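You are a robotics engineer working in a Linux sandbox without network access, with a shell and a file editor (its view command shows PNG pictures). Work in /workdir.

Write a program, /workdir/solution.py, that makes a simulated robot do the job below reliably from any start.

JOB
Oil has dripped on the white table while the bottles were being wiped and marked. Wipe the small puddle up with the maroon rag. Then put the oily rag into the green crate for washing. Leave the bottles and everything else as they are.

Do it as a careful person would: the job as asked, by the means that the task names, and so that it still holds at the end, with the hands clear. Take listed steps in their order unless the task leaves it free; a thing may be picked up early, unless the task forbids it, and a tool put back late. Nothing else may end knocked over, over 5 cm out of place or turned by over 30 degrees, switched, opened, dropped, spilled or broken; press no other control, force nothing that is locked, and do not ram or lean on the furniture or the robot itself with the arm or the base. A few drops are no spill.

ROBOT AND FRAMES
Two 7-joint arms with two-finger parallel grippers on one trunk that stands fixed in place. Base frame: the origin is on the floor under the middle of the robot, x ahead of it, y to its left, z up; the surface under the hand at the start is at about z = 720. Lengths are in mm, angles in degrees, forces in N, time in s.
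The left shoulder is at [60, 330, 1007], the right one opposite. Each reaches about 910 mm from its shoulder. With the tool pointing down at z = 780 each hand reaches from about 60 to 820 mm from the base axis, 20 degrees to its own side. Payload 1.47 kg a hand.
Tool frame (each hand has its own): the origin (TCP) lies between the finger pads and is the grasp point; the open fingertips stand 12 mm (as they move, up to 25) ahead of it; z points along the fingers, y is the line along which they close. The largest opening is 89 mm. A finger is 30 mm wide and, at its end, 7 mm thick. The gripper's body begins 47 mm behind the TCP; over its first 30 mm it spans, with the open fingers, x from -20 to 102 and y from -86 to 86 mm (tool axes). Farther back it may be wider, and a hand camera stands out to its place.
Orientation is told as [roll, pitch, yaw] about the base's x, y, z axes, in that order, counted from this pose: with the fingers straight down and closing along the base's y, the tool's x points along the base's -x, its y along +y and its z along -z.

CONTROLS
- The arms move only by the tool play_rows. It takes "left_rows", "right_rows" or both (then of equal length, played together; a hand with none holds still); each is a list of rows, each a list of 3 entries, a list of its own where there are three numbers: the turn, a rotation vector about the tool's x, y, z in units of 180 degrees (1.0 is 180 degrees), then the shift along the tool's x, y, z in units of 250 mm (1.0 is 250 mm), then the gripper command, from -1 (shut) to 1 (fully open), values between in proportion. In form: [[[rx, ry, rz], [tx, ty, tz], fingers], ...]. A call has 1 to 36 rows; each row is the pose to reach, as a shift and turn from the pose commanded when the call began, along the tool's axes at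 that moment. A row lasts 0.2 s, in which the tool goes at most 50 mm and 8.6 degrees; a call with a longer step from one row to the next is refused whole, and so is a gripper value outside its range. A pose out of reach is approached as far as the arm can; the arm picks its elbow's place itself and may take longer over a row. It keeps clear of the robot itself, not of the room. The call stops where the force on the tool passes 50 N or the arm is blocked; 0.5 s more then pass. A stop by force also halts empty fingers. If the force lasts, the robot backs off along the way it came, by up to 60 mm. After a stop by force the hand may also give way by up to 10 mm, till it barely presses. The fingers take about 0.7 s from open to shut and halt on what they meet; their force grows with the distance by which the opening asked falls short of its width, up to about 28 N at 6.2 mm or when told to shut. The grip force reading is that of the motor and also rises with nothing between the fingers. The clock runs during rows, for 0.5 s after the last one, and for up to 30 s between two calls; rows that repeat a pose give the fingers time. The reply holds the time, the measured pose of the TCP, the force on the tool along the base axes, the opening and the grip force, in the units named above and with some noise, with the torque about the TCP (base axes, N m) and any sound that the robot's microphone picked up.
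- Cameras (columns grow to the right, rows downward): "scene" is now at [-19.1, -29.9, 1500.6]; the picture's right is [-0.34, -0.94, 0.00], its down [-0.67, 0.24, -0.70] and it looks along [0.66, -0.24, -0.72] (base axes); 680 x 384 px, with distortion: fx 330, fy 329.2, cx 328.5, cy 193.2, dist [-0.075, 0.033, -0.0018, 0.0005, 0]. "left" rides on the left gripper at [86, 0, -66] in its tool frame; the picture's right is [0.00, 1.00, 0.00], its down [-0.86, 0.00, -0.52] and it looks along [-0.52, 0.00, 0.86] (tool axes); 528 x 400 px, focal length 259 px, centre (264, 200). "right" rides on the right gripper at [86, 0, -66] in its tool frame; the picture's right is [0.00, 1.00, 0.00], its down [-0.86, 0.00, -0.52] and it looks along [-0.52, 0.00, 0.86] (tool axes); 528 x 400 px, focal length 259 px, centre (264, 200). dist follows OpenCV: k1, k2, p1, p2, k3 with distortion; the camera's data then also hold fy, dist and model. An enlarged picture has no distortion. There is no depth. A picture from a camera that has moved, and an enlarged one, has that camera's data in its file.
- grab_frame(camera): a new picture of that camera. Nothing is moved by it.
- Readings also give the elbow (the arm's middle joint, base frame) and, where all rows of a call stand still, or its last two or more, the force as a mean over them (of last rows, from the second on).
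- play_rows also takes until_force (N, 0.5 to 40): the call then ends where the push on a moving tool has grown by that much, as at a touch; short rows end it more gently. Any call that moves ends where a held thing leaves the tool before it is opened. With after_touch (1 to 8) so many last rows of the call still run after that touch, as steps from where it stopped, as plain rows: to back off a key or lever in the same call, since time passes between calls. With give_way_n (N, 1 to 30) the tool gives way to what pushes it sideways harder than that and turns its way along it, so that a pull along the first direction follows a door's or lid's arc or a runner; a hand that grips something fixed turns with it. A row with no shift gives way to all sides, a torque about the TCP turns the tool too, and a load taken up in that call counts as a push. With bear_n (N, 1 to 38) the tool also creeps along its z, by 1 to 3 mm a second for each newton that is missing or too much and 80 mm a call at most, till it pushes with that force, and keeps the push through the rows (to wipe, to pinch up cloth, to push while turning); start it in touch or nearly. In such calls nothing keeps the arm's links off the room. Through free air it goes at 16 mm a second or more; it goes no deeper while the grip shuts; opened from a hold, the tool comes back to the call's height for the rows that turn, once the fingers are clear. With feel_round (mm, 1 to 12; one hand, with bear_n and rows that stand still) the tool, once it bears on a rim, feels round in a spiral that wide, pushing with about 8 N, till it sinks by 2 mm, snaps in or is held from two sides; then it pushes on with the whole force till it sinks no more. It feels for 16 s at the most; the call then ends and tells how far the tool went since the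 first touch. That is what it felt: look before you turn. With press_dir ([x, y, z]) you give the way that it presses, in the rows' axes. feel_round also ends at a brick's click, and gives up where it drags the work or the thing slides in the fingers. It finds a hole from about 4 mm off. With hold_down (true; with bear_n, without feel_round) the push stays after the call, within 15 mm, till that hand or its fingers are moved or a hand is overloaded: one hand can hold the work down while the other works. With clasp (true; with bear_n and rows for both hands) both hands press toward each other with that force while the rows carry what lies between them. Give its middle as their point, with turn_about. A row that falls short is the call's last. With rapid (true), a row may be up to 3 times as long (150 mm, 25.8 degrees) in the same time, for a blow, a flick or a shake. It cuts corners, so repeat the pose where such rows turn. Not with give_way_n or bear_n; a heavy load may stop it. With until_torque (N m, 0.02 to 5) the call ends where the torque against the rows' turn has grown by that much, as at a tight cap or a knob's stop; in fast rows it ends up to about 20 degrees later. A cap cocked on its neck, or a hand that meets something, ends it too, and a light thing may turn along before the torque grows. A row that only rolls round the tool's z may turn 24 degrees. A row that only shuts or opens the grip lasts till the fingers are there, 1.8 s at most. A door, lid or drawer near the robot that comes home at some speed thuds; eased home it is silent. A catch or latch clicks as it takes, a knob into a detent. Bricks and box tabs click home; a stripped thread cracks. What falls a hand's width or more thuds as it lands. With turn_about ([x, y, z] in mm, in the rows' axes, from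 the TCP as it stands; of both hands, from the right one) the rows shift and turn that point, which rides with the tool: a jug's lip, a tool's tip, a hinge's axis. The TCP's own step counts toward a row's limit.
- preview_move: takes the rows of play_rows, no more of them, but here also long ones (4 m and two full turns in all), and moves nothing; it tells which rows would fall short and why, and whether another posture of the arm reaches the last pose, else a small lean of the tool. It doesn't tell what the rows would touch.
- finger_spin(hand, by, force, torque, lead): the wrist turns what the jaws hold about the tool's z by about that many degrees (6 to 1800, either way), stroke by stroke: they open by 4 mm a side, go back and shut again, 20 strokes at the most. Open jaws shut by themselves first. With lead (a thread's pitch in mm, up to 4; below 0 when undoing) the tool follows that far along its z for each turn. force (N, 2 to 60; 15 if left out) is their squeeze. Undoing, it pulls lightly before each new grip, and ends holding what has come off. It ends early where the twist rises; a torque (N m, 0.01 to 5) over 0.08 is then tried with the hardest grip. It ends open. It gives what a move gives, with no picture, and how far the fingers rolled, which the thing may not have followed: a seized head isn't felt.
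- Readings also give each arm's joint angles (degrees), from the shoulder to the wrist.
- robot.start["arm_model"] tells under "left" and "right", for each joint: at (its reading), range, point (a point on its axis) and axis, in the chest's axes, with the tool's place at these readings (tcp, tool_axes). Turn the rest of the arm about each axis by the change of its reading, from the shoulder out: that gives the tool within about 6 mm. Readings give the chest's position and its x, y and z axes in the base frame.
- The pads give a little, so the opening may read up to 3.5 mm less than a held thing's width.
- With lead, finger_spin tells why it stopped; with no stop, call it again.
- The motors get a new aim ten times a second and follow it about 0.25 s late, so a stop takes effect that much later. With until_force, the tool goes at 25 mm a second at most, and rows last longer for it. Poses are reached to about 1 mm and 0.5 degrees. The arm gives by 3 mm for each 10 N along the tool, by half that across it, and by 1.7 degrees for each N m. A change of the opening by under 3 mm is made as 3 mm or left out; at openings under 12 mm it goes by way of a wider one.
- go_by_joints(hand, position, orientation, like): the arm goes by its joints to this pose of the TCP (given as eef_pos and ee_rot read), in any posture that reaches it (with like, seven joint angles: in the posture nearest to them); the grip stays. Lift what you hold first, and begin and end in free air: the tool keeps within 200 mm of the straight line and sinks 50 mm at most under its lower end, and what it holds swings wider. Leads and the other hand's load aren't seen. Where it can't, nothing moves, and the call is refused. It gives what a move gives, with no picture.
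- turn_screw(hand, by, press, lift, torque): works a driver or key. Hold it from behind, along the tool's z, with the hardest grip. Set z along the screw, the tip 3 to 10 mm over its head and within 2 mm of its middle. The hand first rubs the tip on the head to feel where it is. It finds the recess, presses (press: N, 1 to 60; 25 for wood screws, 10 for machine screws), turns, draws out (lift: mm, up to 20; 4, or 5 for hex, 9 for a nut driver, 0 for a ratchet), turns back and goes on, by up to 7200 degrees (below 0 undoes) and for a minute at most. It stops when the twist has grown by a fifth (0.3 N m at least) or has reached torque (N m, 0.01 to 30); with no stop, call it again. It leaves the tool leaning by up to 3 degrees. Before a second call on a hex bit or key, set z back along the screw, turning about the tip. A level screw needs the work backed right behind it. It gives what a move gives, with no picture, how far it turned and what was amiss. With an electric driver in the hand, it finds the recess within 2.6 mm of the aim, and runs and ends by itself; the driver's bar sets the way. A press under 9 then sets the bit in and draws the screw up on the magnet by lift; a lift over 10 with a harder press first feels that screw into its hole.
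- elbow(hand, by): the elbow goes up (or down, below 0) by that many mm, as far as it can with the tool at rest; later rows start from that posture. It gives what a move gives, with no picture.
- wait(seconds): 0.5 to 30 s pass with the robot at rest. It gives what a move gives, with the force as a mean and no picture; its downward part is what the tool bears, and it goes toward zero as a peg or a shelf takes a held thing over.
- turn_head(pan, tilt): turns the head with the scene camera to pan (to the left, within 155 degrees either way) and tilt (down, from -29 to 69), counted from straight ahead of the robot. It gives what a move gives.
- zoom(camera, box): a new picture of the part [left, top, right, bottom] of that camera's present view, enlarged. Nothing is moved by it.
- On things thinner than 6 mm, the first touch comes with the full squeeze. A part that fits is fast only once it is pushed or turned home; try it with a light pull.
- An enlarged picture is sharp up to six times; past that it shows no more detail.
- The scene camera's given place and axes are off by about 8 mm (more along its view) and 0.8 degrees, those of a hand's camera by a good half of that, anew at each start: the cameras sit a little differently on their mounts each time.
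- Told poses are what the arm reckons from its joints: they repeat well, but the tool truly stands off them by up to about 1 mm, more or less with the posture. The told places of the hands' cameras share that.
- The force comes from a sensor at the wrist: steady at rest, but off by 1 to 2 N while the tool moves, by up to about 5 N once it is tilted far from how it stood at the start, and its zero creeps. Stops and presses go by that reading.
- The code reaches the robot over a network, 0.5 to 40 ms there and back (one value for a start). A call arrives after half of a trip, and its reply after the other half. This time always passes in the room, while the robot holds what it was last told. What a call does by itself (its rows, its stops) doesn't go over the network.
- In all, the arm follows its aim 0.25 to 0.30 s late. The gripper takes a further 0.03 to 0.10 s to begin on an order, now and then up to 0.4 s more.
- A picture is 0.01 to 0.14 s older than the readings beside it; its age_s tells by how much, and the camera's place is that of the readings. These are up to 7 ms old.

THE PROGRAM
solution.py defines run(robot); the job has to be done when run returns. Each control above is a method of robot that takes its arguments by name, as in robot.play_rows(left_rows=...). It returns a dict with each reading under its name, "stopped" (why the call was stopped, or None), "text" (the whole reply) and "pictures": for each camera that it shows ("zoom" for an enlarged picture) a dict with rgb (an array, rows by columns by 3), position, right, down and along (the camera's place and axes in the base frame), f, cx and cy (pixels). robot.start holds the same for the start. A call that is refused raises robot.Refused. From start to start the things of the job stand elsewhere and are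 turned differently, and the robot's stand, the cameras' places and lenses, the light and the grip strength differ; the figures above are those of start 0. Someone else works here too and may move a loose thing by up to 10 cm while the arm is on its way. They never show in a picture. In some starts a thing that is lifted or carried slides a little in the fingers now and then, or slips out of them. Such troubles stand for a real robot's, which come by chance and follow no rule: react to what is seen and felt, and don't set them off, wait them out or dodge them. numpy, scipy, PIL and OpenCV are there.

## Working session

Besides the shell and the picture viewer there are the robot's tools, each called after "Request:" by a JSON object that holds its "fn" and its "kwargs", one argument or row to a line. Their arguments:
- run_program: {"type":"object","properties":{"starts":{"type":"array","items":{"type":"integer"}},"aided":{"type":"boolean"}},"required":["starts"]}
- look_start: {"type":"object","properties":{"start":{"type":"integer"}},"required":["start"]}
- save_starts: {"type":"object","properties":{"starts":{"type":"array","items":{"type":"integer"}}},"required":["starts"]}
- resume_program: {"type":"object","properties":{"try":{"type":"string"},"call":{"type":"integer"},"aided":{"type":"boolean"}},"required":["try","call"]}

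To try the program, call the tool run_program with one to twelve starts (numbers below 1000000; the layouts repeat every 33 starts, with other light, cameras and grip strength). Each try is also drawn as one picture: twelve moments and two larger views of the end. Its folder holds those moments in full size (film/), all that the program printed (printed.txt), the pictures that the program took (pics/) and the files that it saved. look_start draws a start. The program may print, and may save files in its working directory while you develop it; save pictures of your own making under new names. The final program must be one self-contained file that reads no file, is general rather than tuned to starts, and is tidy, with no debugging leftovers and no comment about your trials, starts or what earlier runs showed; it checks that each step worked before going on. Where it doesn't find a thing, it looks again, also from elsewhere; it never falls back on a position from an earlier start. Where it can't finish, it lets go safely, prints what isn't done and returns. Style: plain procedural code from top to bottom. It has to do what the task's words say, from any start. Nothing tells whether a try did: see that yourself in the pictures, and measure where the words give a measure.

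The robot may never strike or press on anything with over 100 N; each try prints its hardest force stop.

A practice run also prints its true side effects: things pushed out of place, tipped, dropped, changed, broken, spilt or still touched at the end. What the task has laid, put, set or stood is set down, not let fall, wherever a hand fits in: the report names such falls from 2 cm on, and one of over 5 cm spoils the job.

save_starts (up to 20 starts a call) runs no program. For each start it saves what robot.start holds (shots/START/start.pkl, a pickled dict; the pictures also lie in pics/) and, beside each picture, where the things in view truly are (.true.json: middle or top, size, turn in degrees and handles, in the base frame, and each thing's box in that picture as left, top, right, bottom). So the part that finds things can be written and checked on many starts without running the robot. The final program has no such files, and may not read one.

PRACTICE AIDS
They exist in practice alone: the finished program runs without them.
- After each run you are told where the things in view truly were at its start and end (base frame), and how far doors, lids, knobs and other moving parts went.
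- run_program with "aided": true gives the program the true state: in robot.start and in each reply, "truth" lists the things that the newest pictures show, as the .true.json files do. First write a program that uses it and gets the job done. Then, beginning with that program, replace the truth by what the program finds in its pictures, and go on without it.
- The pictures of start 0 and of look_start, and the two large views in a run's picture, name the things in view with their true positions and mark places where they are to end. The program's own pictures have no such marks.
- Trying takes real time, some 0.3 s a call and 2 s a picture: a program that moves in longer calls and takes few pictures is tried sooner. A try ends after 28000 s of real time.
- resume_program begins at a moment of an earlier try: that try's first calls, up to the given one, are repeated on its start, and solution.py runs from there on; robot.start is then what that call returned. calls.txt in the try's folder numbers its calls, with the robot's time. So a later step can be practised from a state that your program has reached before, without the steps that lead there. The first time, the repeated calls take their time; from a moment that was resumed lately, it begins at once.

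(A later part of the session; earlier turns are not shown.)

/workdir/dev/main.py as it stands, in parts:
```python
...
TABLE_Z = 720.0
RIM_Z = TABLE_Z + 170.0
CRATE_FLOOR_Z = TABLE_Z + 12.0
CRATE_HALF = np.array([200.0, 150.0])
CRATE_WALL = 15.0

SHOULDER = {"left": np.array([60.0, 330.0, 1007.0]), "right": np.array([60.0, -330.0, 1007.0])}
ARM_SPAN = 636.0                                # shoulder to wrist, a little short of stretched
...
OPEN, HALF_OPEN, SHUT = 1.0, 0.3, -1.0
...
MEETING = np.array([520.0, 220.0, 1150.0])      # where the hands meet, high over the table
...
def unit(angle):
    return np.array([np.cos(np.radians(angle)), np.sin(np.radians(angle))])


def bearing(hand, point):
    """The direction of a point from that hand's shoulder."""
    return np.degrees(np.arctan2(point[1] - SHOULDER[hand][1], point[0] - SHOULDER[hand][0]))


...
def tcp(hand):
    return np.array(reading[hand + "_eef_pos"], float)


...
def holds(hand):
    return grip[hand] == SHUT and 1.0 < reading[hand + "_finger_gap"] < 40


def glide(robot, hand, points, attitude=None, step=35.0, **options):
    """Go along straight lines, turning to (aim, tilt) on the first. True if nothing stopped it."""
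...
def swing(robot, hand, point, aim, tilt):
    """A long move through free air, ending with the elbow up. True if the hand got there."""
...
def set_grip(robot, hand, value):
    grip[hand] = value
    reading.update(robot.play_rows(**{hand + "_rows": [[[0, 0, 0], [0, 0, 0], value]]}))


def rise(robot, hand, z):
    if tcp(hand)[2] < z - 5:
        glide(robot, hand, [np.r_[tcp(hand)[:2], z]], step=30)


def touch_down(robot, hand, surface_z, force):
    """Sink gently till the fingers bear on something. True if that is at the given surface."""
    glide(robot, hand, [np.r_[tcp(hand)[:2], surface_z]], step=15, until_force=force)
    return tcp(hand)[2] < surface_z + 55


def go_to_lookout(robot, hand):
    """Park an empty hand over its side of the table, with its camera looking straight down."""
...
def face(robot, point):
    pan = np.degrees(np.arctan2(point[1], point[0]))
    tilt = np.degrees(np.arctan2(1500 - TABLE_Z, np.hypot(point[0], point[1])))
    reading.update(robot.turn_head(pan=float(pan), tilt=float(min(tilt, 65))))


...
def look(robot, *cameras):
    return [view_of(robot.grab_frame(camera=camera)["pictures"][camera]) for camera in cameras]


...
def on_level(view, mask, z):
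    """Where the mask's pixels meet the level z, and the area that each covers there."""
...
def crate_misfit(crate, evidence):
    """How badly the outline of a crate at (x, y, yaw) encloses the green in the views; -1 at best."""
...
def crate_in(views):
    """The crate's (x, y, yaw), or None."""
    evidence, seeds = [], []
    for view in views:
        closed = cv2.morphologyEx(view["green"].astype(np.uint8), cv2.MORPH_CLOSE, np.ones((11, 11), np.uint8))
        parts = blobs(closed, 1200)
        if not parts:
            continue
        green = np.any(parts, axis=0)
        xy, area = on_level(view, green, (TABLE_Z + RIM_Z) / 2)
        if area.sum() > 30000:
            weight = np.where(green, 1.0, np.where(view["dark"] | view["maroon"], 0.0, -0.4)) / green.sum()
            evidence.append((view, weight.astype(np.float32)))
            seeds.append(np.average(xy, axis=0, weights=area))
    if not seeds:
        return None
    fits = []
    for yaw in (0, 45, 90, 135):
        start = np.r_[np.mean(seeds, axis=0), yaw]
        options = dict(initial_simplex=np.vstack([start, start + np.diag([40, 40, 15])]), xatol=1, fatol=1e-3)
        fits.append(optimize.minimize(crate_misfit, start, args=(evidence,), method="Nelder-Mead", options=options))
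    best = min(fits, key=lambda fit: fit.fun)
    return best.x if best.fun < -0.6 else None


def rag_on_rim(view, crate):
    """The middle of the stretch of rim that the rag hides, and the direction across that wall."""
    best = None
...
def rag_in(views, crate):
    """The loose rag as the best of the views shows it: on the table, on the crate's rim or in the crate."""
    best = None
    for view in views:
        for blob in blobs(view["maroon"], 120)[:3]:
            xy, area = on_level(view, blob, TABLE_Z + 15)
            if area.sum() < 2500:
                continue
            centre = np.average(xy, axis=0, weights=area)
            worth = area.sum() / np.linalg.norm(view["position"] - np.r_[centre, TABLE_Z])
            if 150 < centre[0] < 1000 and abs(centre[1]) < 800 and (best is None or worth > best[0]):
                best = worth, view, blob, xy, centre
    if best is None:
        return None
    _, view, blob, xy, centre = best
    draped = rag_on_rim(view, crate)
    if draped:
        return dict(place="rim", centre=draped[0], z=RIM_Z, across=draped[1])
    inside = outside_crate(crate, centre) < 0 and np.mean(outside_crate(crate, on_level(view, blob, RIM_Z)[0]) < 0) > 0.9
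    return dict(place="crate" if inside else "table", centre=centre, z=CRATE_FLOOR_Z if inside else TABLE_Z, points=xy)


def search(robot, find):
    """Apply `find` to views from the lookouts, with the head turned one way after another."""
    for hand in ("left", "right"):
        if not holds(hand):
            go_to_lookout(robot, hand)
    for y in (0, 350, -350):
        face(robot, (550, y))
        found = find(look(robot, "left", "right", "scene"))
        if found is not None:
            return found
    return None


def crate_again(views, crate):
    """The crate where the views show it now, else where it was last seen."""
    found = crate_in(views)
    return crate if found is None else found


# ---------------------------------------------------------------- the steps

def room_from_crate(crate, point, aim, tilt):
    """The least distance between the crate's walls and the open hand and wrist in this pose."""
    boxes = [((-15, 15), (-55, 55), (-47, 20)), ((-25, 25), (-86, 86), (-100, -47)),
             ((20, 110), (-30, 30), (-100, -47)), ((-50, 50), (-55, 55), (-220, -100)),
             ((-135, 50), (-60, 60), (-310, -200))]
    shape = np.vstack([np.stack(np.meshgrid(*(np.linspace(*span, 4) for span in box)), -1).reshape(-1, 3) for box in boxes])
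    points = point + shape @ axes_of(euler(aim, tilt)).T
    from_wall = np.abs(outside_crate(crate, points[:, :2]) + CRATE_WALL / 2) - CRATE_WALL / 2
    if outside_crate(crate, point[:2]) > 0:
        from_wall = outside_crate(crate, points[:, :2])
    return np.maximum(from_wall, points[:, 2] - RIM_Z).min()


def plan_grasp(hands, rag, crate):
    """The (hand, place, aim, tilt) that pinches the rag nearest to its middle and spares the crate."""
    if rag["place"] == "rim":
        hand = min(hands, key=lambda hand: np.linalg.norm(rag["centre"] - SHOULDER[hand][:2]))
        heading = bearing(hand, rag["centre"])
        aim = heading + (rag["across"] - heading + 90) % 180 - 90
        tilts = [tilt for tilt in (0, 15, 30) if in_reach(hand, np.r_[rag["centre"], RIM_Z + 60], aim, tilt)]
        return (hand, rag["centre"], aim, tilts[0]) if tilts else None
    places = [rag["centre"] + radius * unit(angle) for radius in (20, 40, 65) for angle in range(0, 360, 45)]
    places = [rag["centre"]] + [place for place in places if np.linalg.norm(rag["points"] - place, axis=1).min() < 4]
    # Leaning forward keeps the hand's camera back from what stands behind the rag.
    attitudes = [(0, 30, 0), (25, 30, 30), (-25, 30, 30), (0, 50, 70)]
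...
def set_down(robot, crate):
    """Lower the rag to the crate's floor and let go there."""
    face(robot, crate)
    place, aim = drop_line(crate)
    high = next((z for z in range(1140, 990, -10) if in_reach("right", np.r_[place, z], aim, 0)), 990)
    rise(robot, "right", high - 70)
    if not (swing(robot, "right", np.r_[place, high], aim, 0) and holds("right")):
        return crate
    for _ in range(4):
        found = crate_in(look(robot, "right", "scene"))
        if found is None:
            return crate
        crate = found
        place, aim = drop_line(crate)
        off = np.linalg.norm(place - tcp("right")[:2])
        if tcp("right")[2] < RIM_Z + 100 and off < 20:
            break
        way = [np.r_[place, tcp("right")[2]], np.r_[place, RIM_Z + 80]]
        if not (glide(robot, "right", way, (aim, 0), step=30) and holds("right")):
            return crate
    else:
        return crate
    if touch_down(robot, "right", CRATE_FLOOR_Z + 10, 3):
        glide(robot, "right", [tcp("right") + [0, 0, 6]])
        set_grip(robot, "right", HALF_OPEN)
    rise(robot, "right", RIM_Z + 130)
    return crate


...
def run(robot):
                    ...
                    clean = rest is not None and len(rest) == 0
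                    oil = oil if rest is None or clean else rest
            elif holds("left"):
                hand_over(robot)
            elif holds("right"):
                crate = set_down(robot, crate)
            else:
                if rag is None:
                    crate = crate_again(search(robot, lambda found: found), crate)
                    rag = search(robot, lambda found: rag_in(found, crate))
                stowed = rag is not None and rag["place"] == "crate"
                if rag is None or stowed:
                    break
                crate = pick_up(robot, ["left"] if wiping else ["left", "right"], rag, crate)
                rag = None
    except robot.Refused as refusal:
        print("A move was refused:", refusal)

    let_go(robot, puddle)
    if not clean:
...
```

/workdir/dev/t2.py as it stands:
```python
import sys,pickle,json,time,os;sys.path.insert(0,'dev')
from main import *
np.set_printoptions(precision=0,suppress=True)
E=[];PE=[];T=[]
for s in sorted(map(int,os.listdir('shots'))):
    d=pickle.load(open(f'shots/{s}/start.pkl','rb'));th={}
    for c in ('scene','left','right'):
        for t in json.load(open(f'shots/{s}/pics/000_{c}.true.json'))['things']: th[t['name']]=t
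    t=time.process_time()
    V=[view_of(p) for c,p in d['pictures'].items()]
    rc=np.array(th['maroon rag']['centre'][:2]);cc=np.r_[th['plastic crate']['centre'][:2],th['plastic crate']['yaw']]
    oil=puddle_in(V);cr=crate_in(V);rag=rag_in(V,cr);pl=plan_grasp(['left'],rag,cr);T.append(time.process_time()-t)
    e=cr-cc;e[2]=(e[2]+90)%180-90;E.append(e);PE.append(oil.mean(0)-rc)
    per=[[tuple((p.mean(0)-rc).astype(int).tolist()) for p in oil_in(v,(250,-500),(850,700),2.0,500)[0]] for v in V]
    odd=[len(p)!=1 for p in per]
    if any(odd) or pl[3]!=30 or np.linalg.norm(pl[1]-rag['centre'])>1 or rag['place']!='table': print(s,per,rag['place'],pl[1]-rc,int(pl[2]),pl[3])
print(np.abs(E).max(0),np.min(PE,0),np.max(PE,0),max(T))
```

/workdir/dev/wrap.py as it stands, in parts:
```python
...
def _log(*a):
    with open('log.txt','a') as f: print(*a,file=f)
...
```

```bash
cd /workdir; python - <<'E'
s=open('dev/main.py').read()
def rep(a,b):
    global s
    assert s.count(a)==1,a
    s=s.replace(a,b)
rep('''    fits = []
    for yaw in (0, 45, 90, 135):
        start = np.r_[np.mean(seeds, axis=0), yaw]
        options = dict(initial_simplex=np.vstack([start, start + np.diag([40, 40, 15])]), xatol=1, fatol=1e-3)
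        fits.append(optimize.minimize(crate_misfit, start, args=(evidence,), method="Nelder-Mead", options=options))
    best = min(fits, key=lambda fit: fit.fun)
    return best.x if best.fun < -0.6 else None
''','''    fits = []
    for yaw in (0, 45, 90, 135):
        start = np.r_[np.mean(seeds, axis=0), yaw]
        options = dict(initial_simplex=np.vstack([start, start + np.diag([40, 40, 15])]), xatol=1, fatol=1e-3)
        fits.append(optimize.minimize(crate_misfit, start, args=(evidence,), method="Nelder-Mead", options=options))
    best = min(fits, key=lambda fit: fit.fun)
    if best.fun < -0.7:
        return best.x
    worst, _ = max(evidence, key=lambda entry: crate_misfit(best.x, [entry]))
    return crate_in([view for view in views if view is not worst])
''')
rep('''    """The crate's (x, y, yaw), or None."""''','''    """The crate's (x, y, yaw), or None. A view that doesn't agree with the others is left out."""''')
rep('''def search(robot, find):
    """Apply `find` to views from the lookouts, with the head turned one way after another."""
    for hand in ("left", "right"):
        if not holds(hand):
            go_to_lookout(robot, hand)
    for y in (0, 350, -350):
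        face(robot, (550, y))
        found = find(look(robot, "left", "right", "scene"))
        if found is not None:
            return found
    return None


def crate_again(views, crate):
    """The crate where the views show it now, else where it was last seen."""
    found = crate_in(views)
    return crate if found is None else found
''','''def crate_again(views, crate):
    """The crate where the views show it now, else where it was last seen."""
    found = crate_in(views)
    return crate if found is None else found


def look_round(robot):
    """Fresh views with the empty hands at their lookouts and the head turned one way after another."""
    for hand in ("left", "right"):
        if not holds(hand):
            go_to_lookout(robot, hand)
    for y in (0, 350, -350):
        face(robot, (550, y))
        yield look(robot, "left", "right", "scene")


def search(robot, find):
    for views in look_round(robot):
        found = find(views)
        if found is not None:
            return found
    return None


def find_rag(robot, crate):
    for views in look_round(robot):
        crate = crate_again(views, crate)
        rag = rag_in(views, crate)
        if rag is not None:
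            return rag, crate
    return None, crate
''')
rep('''            if area.sum() < 2500:
                continue''','''            if not RAG_AREA[0] < area.sum() < RAG_AREA[1]:
                continue''')
rep('''CRATE_WALL = 15.0
''','''CRATE_WALL = 15.0
RAG_AREA = (2500.0, 90000.0)                    # least and most that the rag may cover, in mm2
''')
rep('''        found = crate_in(look(robot, "right", "scene"))
        if found is None:
            return crate
        crate = found
''','''        found = crate_in(look(robot, "right", "scene"))
        if found is None:
            found = search(robot, crate_in)
        if found is None:
            return crate
        crate = found
''')
rep('''    if touch_down(robot, "right", CRATE_FLOOR_Z + 10, 3):
        glide(robot, "right", [tcp("right") + [0, 0, 6]])
        set_grip(robot, "right", HALF_OPEN)
    rise(robot, "right", RIM_Z + 130)
    return crate
''','''    for opening in (HALF_OPEN, OPEN):
        if touch_down(robot, "right", CRATE_FLOOR_Z + 10, 3):
            glide(robot, "right", [tcp("right") + [0, 0, 6]])
            set_grip(robot, "right", opening)
        rise(robot, "right", RIM_Z + 70)
        view, = look(robot, "right")
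        clinging = on_level(view, view["maroon"], CRATE_FLOOR_Z)[1].sum() > RAG_AREA[1]
        if holds("right") or not clinging:
            break
    return crate
''')
rep('''                    crate = crate_again(search(robot, lambda found: found), crate)
                    rag = search(robot, lambda found: rag_in(found, crate))
                stowed = rag is not None and rag["place"] == "crate"
''','''                    rag, crate = find_rag(robot, crate)
                stowed = rag is not None and rag["place"] == "crate" and not wiping
''')
open('dev/main.py','w').write(s)
E
cat > dev/inject.py <<'E'


# dev only: fault injection, keyed on the start's left hand position
_TEST={(348,180):'carry',(379,96):'rim',(350,175):'beside',(349,178):'meeting',(365,143):'incrate',(350,176):'weak',(369,134):'shift',(367,137):'midwipe'}
_done=[]
def _test():
    p=_start[0]
    return min(_TEST.items(),key=lambda kv:np.hypot(kv[0][0]-p[0],kv[0][1]-p[1]))[1]
_start=[];_run2=run
def _drop(robot,h):
    _done.append(1);_log('*** DROP',h)
    robot.play_rows(**{h+'_rows':[[[0,0,0],[0,0,0],0.6]]*2})
    robot.wait(seconds=0.5)
    set_grip(robot,h,SHUT)
_wipe,_ho,_sd,_pu=wipe,hand_over,set_down,pick_up
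def wipe(robot,oil):
    if not _done and _test()=='carry':
        glide(robot,'left',[tcp('left')+[-60,30,0]]);_drop(robot,'left');return False
    if not _done and _test() in('weak','midwipe'):
        c=oil.mean(0)+[-20,-55 if _test()=='weak' else -20]
        glide(robot,'left',[np.r_[c,930],np.r_[c,790]],(bearing('left',c),0));touch_down(robot,'left',TABLE_Z,4)
        glide(robot,'left',[tcp('left')+[40,0,0]],step=20,bear_n=6)
        if _test()=='weak': _done.append(1);return True
        _drop(robot,'left');return False
    return _wipe(robot,oil)
def hand_over(robot):
    if not _done and _test()=='meeting':
        aim=bearing('right',MEETING);swing(robot,'left',MEETING,aim,0);swing(robot,'right',MEETING-[0,0,75]-np.r_[130*unit(aim),0],aim,90);_drop(robot,'left');return
    return _ho(robot)
def set_down(robot,crate):
    if not _done and _test() in('rim','beside','incrate'):
        k=max(range(4),key=lambda k:unit(crate[2]+90*k)[1]);d={'rim':-5,'beside':55,'incrate':-70}[_test()]
        p=crate[:2]+(CRATE_HALF[k%2]+d)*unit(crate[2]+90*k)
        swing(robot,'right',np.r_[p,1100],bearing('right',p),0);_drop(robot,'right');return crate
    return _sd(robot,crate)
def pick_up(robot,hands,rag,crate):
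    if not _done and _test()=='shift':
        _done.append(1);rag=dict(rag,centre=rag['centre']+[-60,80],points=rag['points']+[-60,80])
    return _pu(robot,hands,rag,crate)
def run(robot):
    _start.append(robot.start['left_eef_pos']);print('test',_test());_run2(robot)
E
sed -i "s/(348,180):'carry'/(348.2,179.5):'carry'/; s/(379,96)/(379.5,96.5)/; s/(350,175)/(350.3,175.3)/; s/(349,178)/(348.8,178.0)/; s/(350,176)/(349.8,175.9)/" dev/inject.py
cat dev/main.py dev/wrap.py dev/inject.py > solution.py; python -c "import solution"; python dev/t2.py
```

```text
14 [[(-220, 188)], [], [(-221, 169)]] table [-18.   6.] -24 30
144 [[(-193, 172)], [], [(-217, 159)]] table [-12.  -9.] -20 30
[10. 12.  1.] [-225.  158.] [-208.  181.] 0.6221023210000007
```

Request:
{"fn": "run_program", "kwargs": {
  "starts": [17,21,22,23,24,25,26,27]
}}

```text
start 17: the program ran to its end; ended at 121 s after 68 calls; force stops 0; side effects: none; picture: runs/010_start17/film.png
truly, at the start (base frame, mm): maroon rag middle [817.0, 129.0, 731.0], its own corners [[777.0, 268.0, 721.0], [701.0, 43.0, 727.0], [876.0, 32.0, 724.0], [911.0, 180.0, 725.0]], 63% lying open; plastic crate middle [602.0, -412.0, 805.0], turned -83.0 degrees
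truly, at the end (base frame, mm): maroon rag middle [606.0, -387.0, 747.0], its own corners [[614.0, -377.0, 748.0], [607.0, -456.0, 743.0], [579.0, -422.0, 740.0], [615.0, -388.0, 761.0]], 21% lying open; plastic crate middle [602.0, -412.0, 805.0], turned -83.0 degrees
truly, parts that move: near sanitiser bottle press disc turns from 0 (shut) to 22 (open) degrees: 14 at the start, 14 to 14 on the way, 14 at the end; first oil bottle press disc turns from 0 (shut) to 22 (open) degrees: 0 at the start, 0 to 0 on the way, 0 at the end; second oil bottle press disc turns from 0 (shut) to 22 (open) degrees: 0 at the start, 0 to 0 on the way, 0 at the end; fourth oil bottle press disc turns from 0 (shut) to 22 (open) degrees: 0 at the start, 0 to 0 on the way, 0 at the end; third oil bottle press disc turns from 0 (shut) to 22 (open) degrees: 0 at the start, 0 to 0 on the way, 0 at the end
test carry
The oil is wiped up and the rag lies in the crate.

start 21: the program ran to its end; ended at 113 s after 65 calls; force stops 0; side effects: none; picture: runs/010_start21/film.png
truly, at the start (base frame, mm): maroon rag middle [767.0, 29.0, 731.0], its own corners [[727.0, 168.0, 721.0], [651.0, -57.0, 727.0], [826.0, -68.0, 724.0], [861.0, 80.0, 725.0]], 63% lying open; plastic crate middle [479.0, -331.0, 805.0], turned 73.0 degrees
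truly, at the end (base frame, mm): maroon rag middle [449.0, -322.0, 749.0], its own corners [[403.0, -354.0, 733.0], [434.0, -327.0, 739.0], [436.0, -304.0, 733.0], [403.0, -298.0, 733.0]], 17% lying open; plastic crate middle [479.0, -331.0, 805.0], turned 73.0 degrees
truly, parts that move: near sanitiser bottle press disc turns from 0 (shut) to 22 (open) degrees: 14 at the start, 14 to 14 on the way, 14 at the end; first oil bottle press disc turns from 0 (shut) to 22 (open) degrees: 0 at the start, 0 to 0 on the way, 0 at the end; second oil bottle press disc turns from 0 (shut) to 22 (open) degrees: 0 at the start, 0 to 0 on the way, 0 at the end; fourth oil bottle press disc turns from 0 (shut) to 22 (open) degrees: 0 at the start, 0 to 0 on the way, 0 at the end; third oil bottle press disc turns from 0 (shut) to 22 (open) degrees: 0 at the start, 0 to 0 on the way, 0 at the end; eighth oil bottle press disc turns from 0 (shut) to 22 (open) degrees: 0 at the start, 0 to 0 on the way, 0 at the end
test rim
The oil is wiped up and the rag lies in the crate.

start 22: the program ran to its end; ended at 142 s after 74 calls; force stops 0; side effects: none; picture: runs/010_start22/film.png
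truly, at the start (base frame, mm): maroon rag middle [817.0, 79.0, 731.0], its own corners [[777.0, 218.0, 721.0], [701.0, -7.0, 727.0], [876.0, -18.0, 724.0], [911.0, 130.0, 725.0]], 63% lying open; plastic crate middle [517.0, -238.0, 805.0], turned 176.0 degrees
truly, at the end (base frame, mm): maroon rag middle [532.0, -225.0, 745.0], its own corners [[486.0, -208.0, 733.0], [561.0, -203.0, 741.0], [478.0, -259.0, 733.0], [472.0, -229.0, 733.0]], 19% lying open; plastic crate middle [517.0, -238.0, 805.0], turned 176.0 degrees
truly, parts that move: near sanitiser bottle press disc turns from 0 (shut) to 22 (open) degrees: 14 at the start, 14 to 14 on the way, 14 at the end; first oil bottle press disc turns from 0 (shut) to 22 (open) degrees: 0 at the start, 0 to 0 on the way, 0 at the end; second oil bottle press disc turns from 0 (shut) to 22 (open) degrees: 0 at the start, 0 to 0 on the way, 0 at the end; fourth oil bottle press disc turns from 0 (shut) to 22 (open) degrees: 0 at the start, 0 to 0 on the way, 0 at the end; third oil bottle press disc turns from 0 (shut) to 22 (open) degrees: 0 at the start, 0 to 0 on the way, 0 at the end
test beside
The oil is wiped up and the rag lies in the crate.

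start 23: the program ran to its end; ended at 125 s after 68 calls; force stops 0; side effects: none; picture: runs/010_start23/film.png
truly, at the start (base frame, mm): maroon rag middle [767.0, 129.0, 731.0], its own corners [[727.0, 268.0, 721.0], [651.0, 43.0, 727.0], [826.0, 32.0, 724.0], [861.0, 180.0, 725.0]], 63% lying open; plastic crate middle [519.0, -389.0, 805.0], turned 47.0 degrees
truly, at the end (base frame, mm): maroon rag middle [541.0, -373.0, 749.0], its own corners [[551.0, -346.0, 765.0], [500.0, -327.0, 733.0], [455.0, -343.0, 734.0], [512.0, -338.0, 743.0]], 19% lying open; plastic crate middle [519.0, -389.0, 805.0], turned 47.0 degrees
truly, parts that move: near sanitiser bottle press disc turns from 0 (shut) to 22 (open) degrees: 14 at the start, 14 to 14 on the way, 14 at the end; first oil bottle press disc turns from 0 (shut) to 22 (open) degrees: 0 at the start, 0 to 0 on the way, 0 at the end; second oil bottle press disc turns from 0 (shut) to 22 (open) degrees: 0 at the start, 0 to 0 on the way, 0 at the end; fourth oil bottle press disc turns from 0 (shut) to 22 (open) degrees: 0 at the start, 0 to 0 on the way, 0 at the end; third oil bottle press disc turns from 0 (shut) to 22 (open) degrees: 0 at the start, 0 to 0 on the way, 0 at the end
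test meeting
The oil is wiped up and the rag lies in the crate.

start 24: the program ran to its end; ended at 85 s after 38 calls; force stops 0; side effects: none; picture: runs/010_start24/film.png
truly, at the start (base frame, mm): maroon rag middle [817.0, 79.0, 731.0], its own corners [[777.0, 218.0, 721.0], [701.0, -7.0, 727.0], [876.0, -18.0, 724.0], [911.0, 130.0, 725.0]], 63% lying open; plastic crate middle [510.0, -237.0, 805.0], turned -7.0 degrees
truly, at the end (base frame, mm): maroon rag middle [524.0, -141.0, 751.0], its own corners [[490.0, -134.0, 753.0], [464.0, -152.0, 738.0], [476.0, -181.0, 733.0], [447.0, -166.0, 733.0]], 19% lying open; plastic crate middle [510.0, -237.0, 805.0], turned -7.0 degrees
truly, parts that move: near sanitiser bottle press disc turns from 0 (shut) to 22 (open) degrees: 14 at the start, 14 to 14 on the way, 14 at the end; first oil bottle press disc turns from 0 (shut) to 22 (open) degrees: 0 at the start, 0 to 0 on the way, 0 at the end; second oil bottle press disc turns from 0 (shut) to 22 (open) degrees: 0 at the start, 0 to 0 on the way, 0 at the end; fourth oil bottle press disc turns from 0 (shut) to 22 (open) degrees: 0 at the start, 0 to 0 on the way, 0 at the end; third oil bottle press disc turns from 0 (shut) to 22 (open) degrees: 0 at the start, 0 to 0 on the way, 0 at the end
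test incrate
REFUSED go_by_joints ['set_down', 'swing'] it found no way there; nothing moved
The oil is wiped up and the rag lies in the crate.

start 25: the program ran to its end; ended at 108 s after 55 calls; force stops 0; side effects: none; picture: runs/010_start25/film.png
truly, at the start (base frame, mm): maroon rag middle [767.0, 79.0, 731.0], its own corners [[727.0, 218.0, 721.0], [651.0, -7.0, 727.0], [826.0, -18.0, 724.0], [861.0, 130.0, 725.0]], 63% lying open; plastic crate middle [496.0, -358.0, 805.0], turned -13.0 degrees
truly, at the end (base frame, mm): maroon rag middle [504.0, -343.0, 748.0], its own corners [[492.0, -306.0, 733.0], [475.0, -306.0, 733.0], [475.0, -382.0, 733.0], [451.0, -331.0, 733.0]], 22% lying open; plastic crate middle [496.0, -358.0, 805.0], turned -13.0 degrees
truly, parts that move: near sanitiser bottle press disc turns from 0 (shut) to 22 (open) degrees: 14 at the start, 14 to 14 on the way, 14 at the end; first oil bottle press disc turns from 0 (shut) to 22 (open) degrees: 0 at the start, 0 to 0 on the way, 0 at the end; second oil bottle press disc turns from 0 (shut) to 22 (open) degrees: 0 at the start, 0 to 0 on the way, 0 at the end; fourth oil bottle press disc turns from 0 (shut) to 22 (open) degrees: 0 at the start, 0 to 0 on the way, 0 at the end; third oil bottle press disc turns from 0 (shut) to 22 (open) degrees: 0 at the start, 0 to 0 on the way, 0 at the end
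test weak
The oil is wiped up and the rag lies in the crate.

start 26: the program ran to its end; ended at 90 s after 46 calls; force stops 0; side effects: none; picture: runs/010_start26/film.png
truly, at the start (base frame, mm): maroon rag middle [717.0, 129.0, 731.0], its own corners [[677.0, 268.0, 721.0], [601.0, 43.0, 727.0], [776.0, 32.0, 724.0], [811.0, 180.0, 725.0]], 63% lying open; plastic crate middle [424.0, -417.0, 805.0], turned -19.0 degrees
truly, at the end (base frame, mm): maroon rag middle [415.0, -412.0, 752.0], its own corners [[364.0, -393.0, 757.0], [379.0, -411.0, 761.0], [341.0, -432.0, 733.0], [355.0, -387.0, 733.0]], 18% lying open; plastic crate middle [424.0, -417.0, 805.0], turned -19.0 degrees; white cap middle [862.0, 221.0, 868.0], turned -52.0 degrees; blue marker cap middle [770.0, 310.0, 731.0], turned -109.0 degrees
truly, parts that move: near sanitiser bottle press disc turns from 0 (shut) to 22 (open) degrees: 14 at the start, 14 to 14 on the way, 14 at the end; first oil bottle press disc turns from 0 (shut) to 22 (open) degrees: 0 at the start, 0 to 0 on the way, 0 at the end; second oil bottle press disc turns from 0 (shut) to 22 (open) degrees: 0 at the start, 0 to 0 on the way, 0 at the end; fourth oil bottle press disc turns from 0 (shut) to 22 (open) degrees: 0 at the start, 0 to 0 on the way, 0 at the end
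test shift
The oil is wiped up and the rag lies in the crate.

start 27: the program ran to its end; ended at 106 s after 53 calls; force stops 0; side effects: none; picture: runs/010_start27/film.png
truly, at the start (base frame, mm): maroon rag middle [817.0, 129.0, 731.0], its own corners [[777.0, 268.0, 721.0], [701.0, 43.0, 727.0], [876.0, 32.0, 724.0], [911.0, 180.0, 725.0]], 63% lying open; plastic crate middle [583.0, -393.0, 805.0], turned 42.0 degrees
truly, at the end (base frame, mm): maroon rag middle [586.0, -378.0, 747.0], its own corners [[551.0, -305.0, 733.0], [561.0, -329.0, 753.0], [525.0, -334.0, 735.0], [539.0, -334.0, 736.0]], 22% lying open; plastic crate middle [583.0, -393.0, 805.0], turned 42.0 degrees
truly, parts that move: near sanitiser bottle press disc turns from 0 (shut) to 22 (open) degrees: 14 at the start, 14 to 14 on the way, 14 at the end; first oil bottle press disc turns from 0 (shut) to 22 (open) degrees: 0 at the start, 0 to 0 on the way, 0 at the end; second oil bottle press disc turns from 0 (shut) to 22 (open) degrees: 0 at the start, 0 to 0 on the way, 0 at the end; fourth oil bottle press disc turns from 0 (shut) to 22 (open) degrees: 0 at the start, 0 to 0 on the way, 0 at the end; third oil bottle press disc turns from 0 (shut) to 22 (open) degrees: 0 at the start, 0 to 0 on the way, 0 at the end
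test midwipe
The oil is wiped up and the rag lies in the crate.
```

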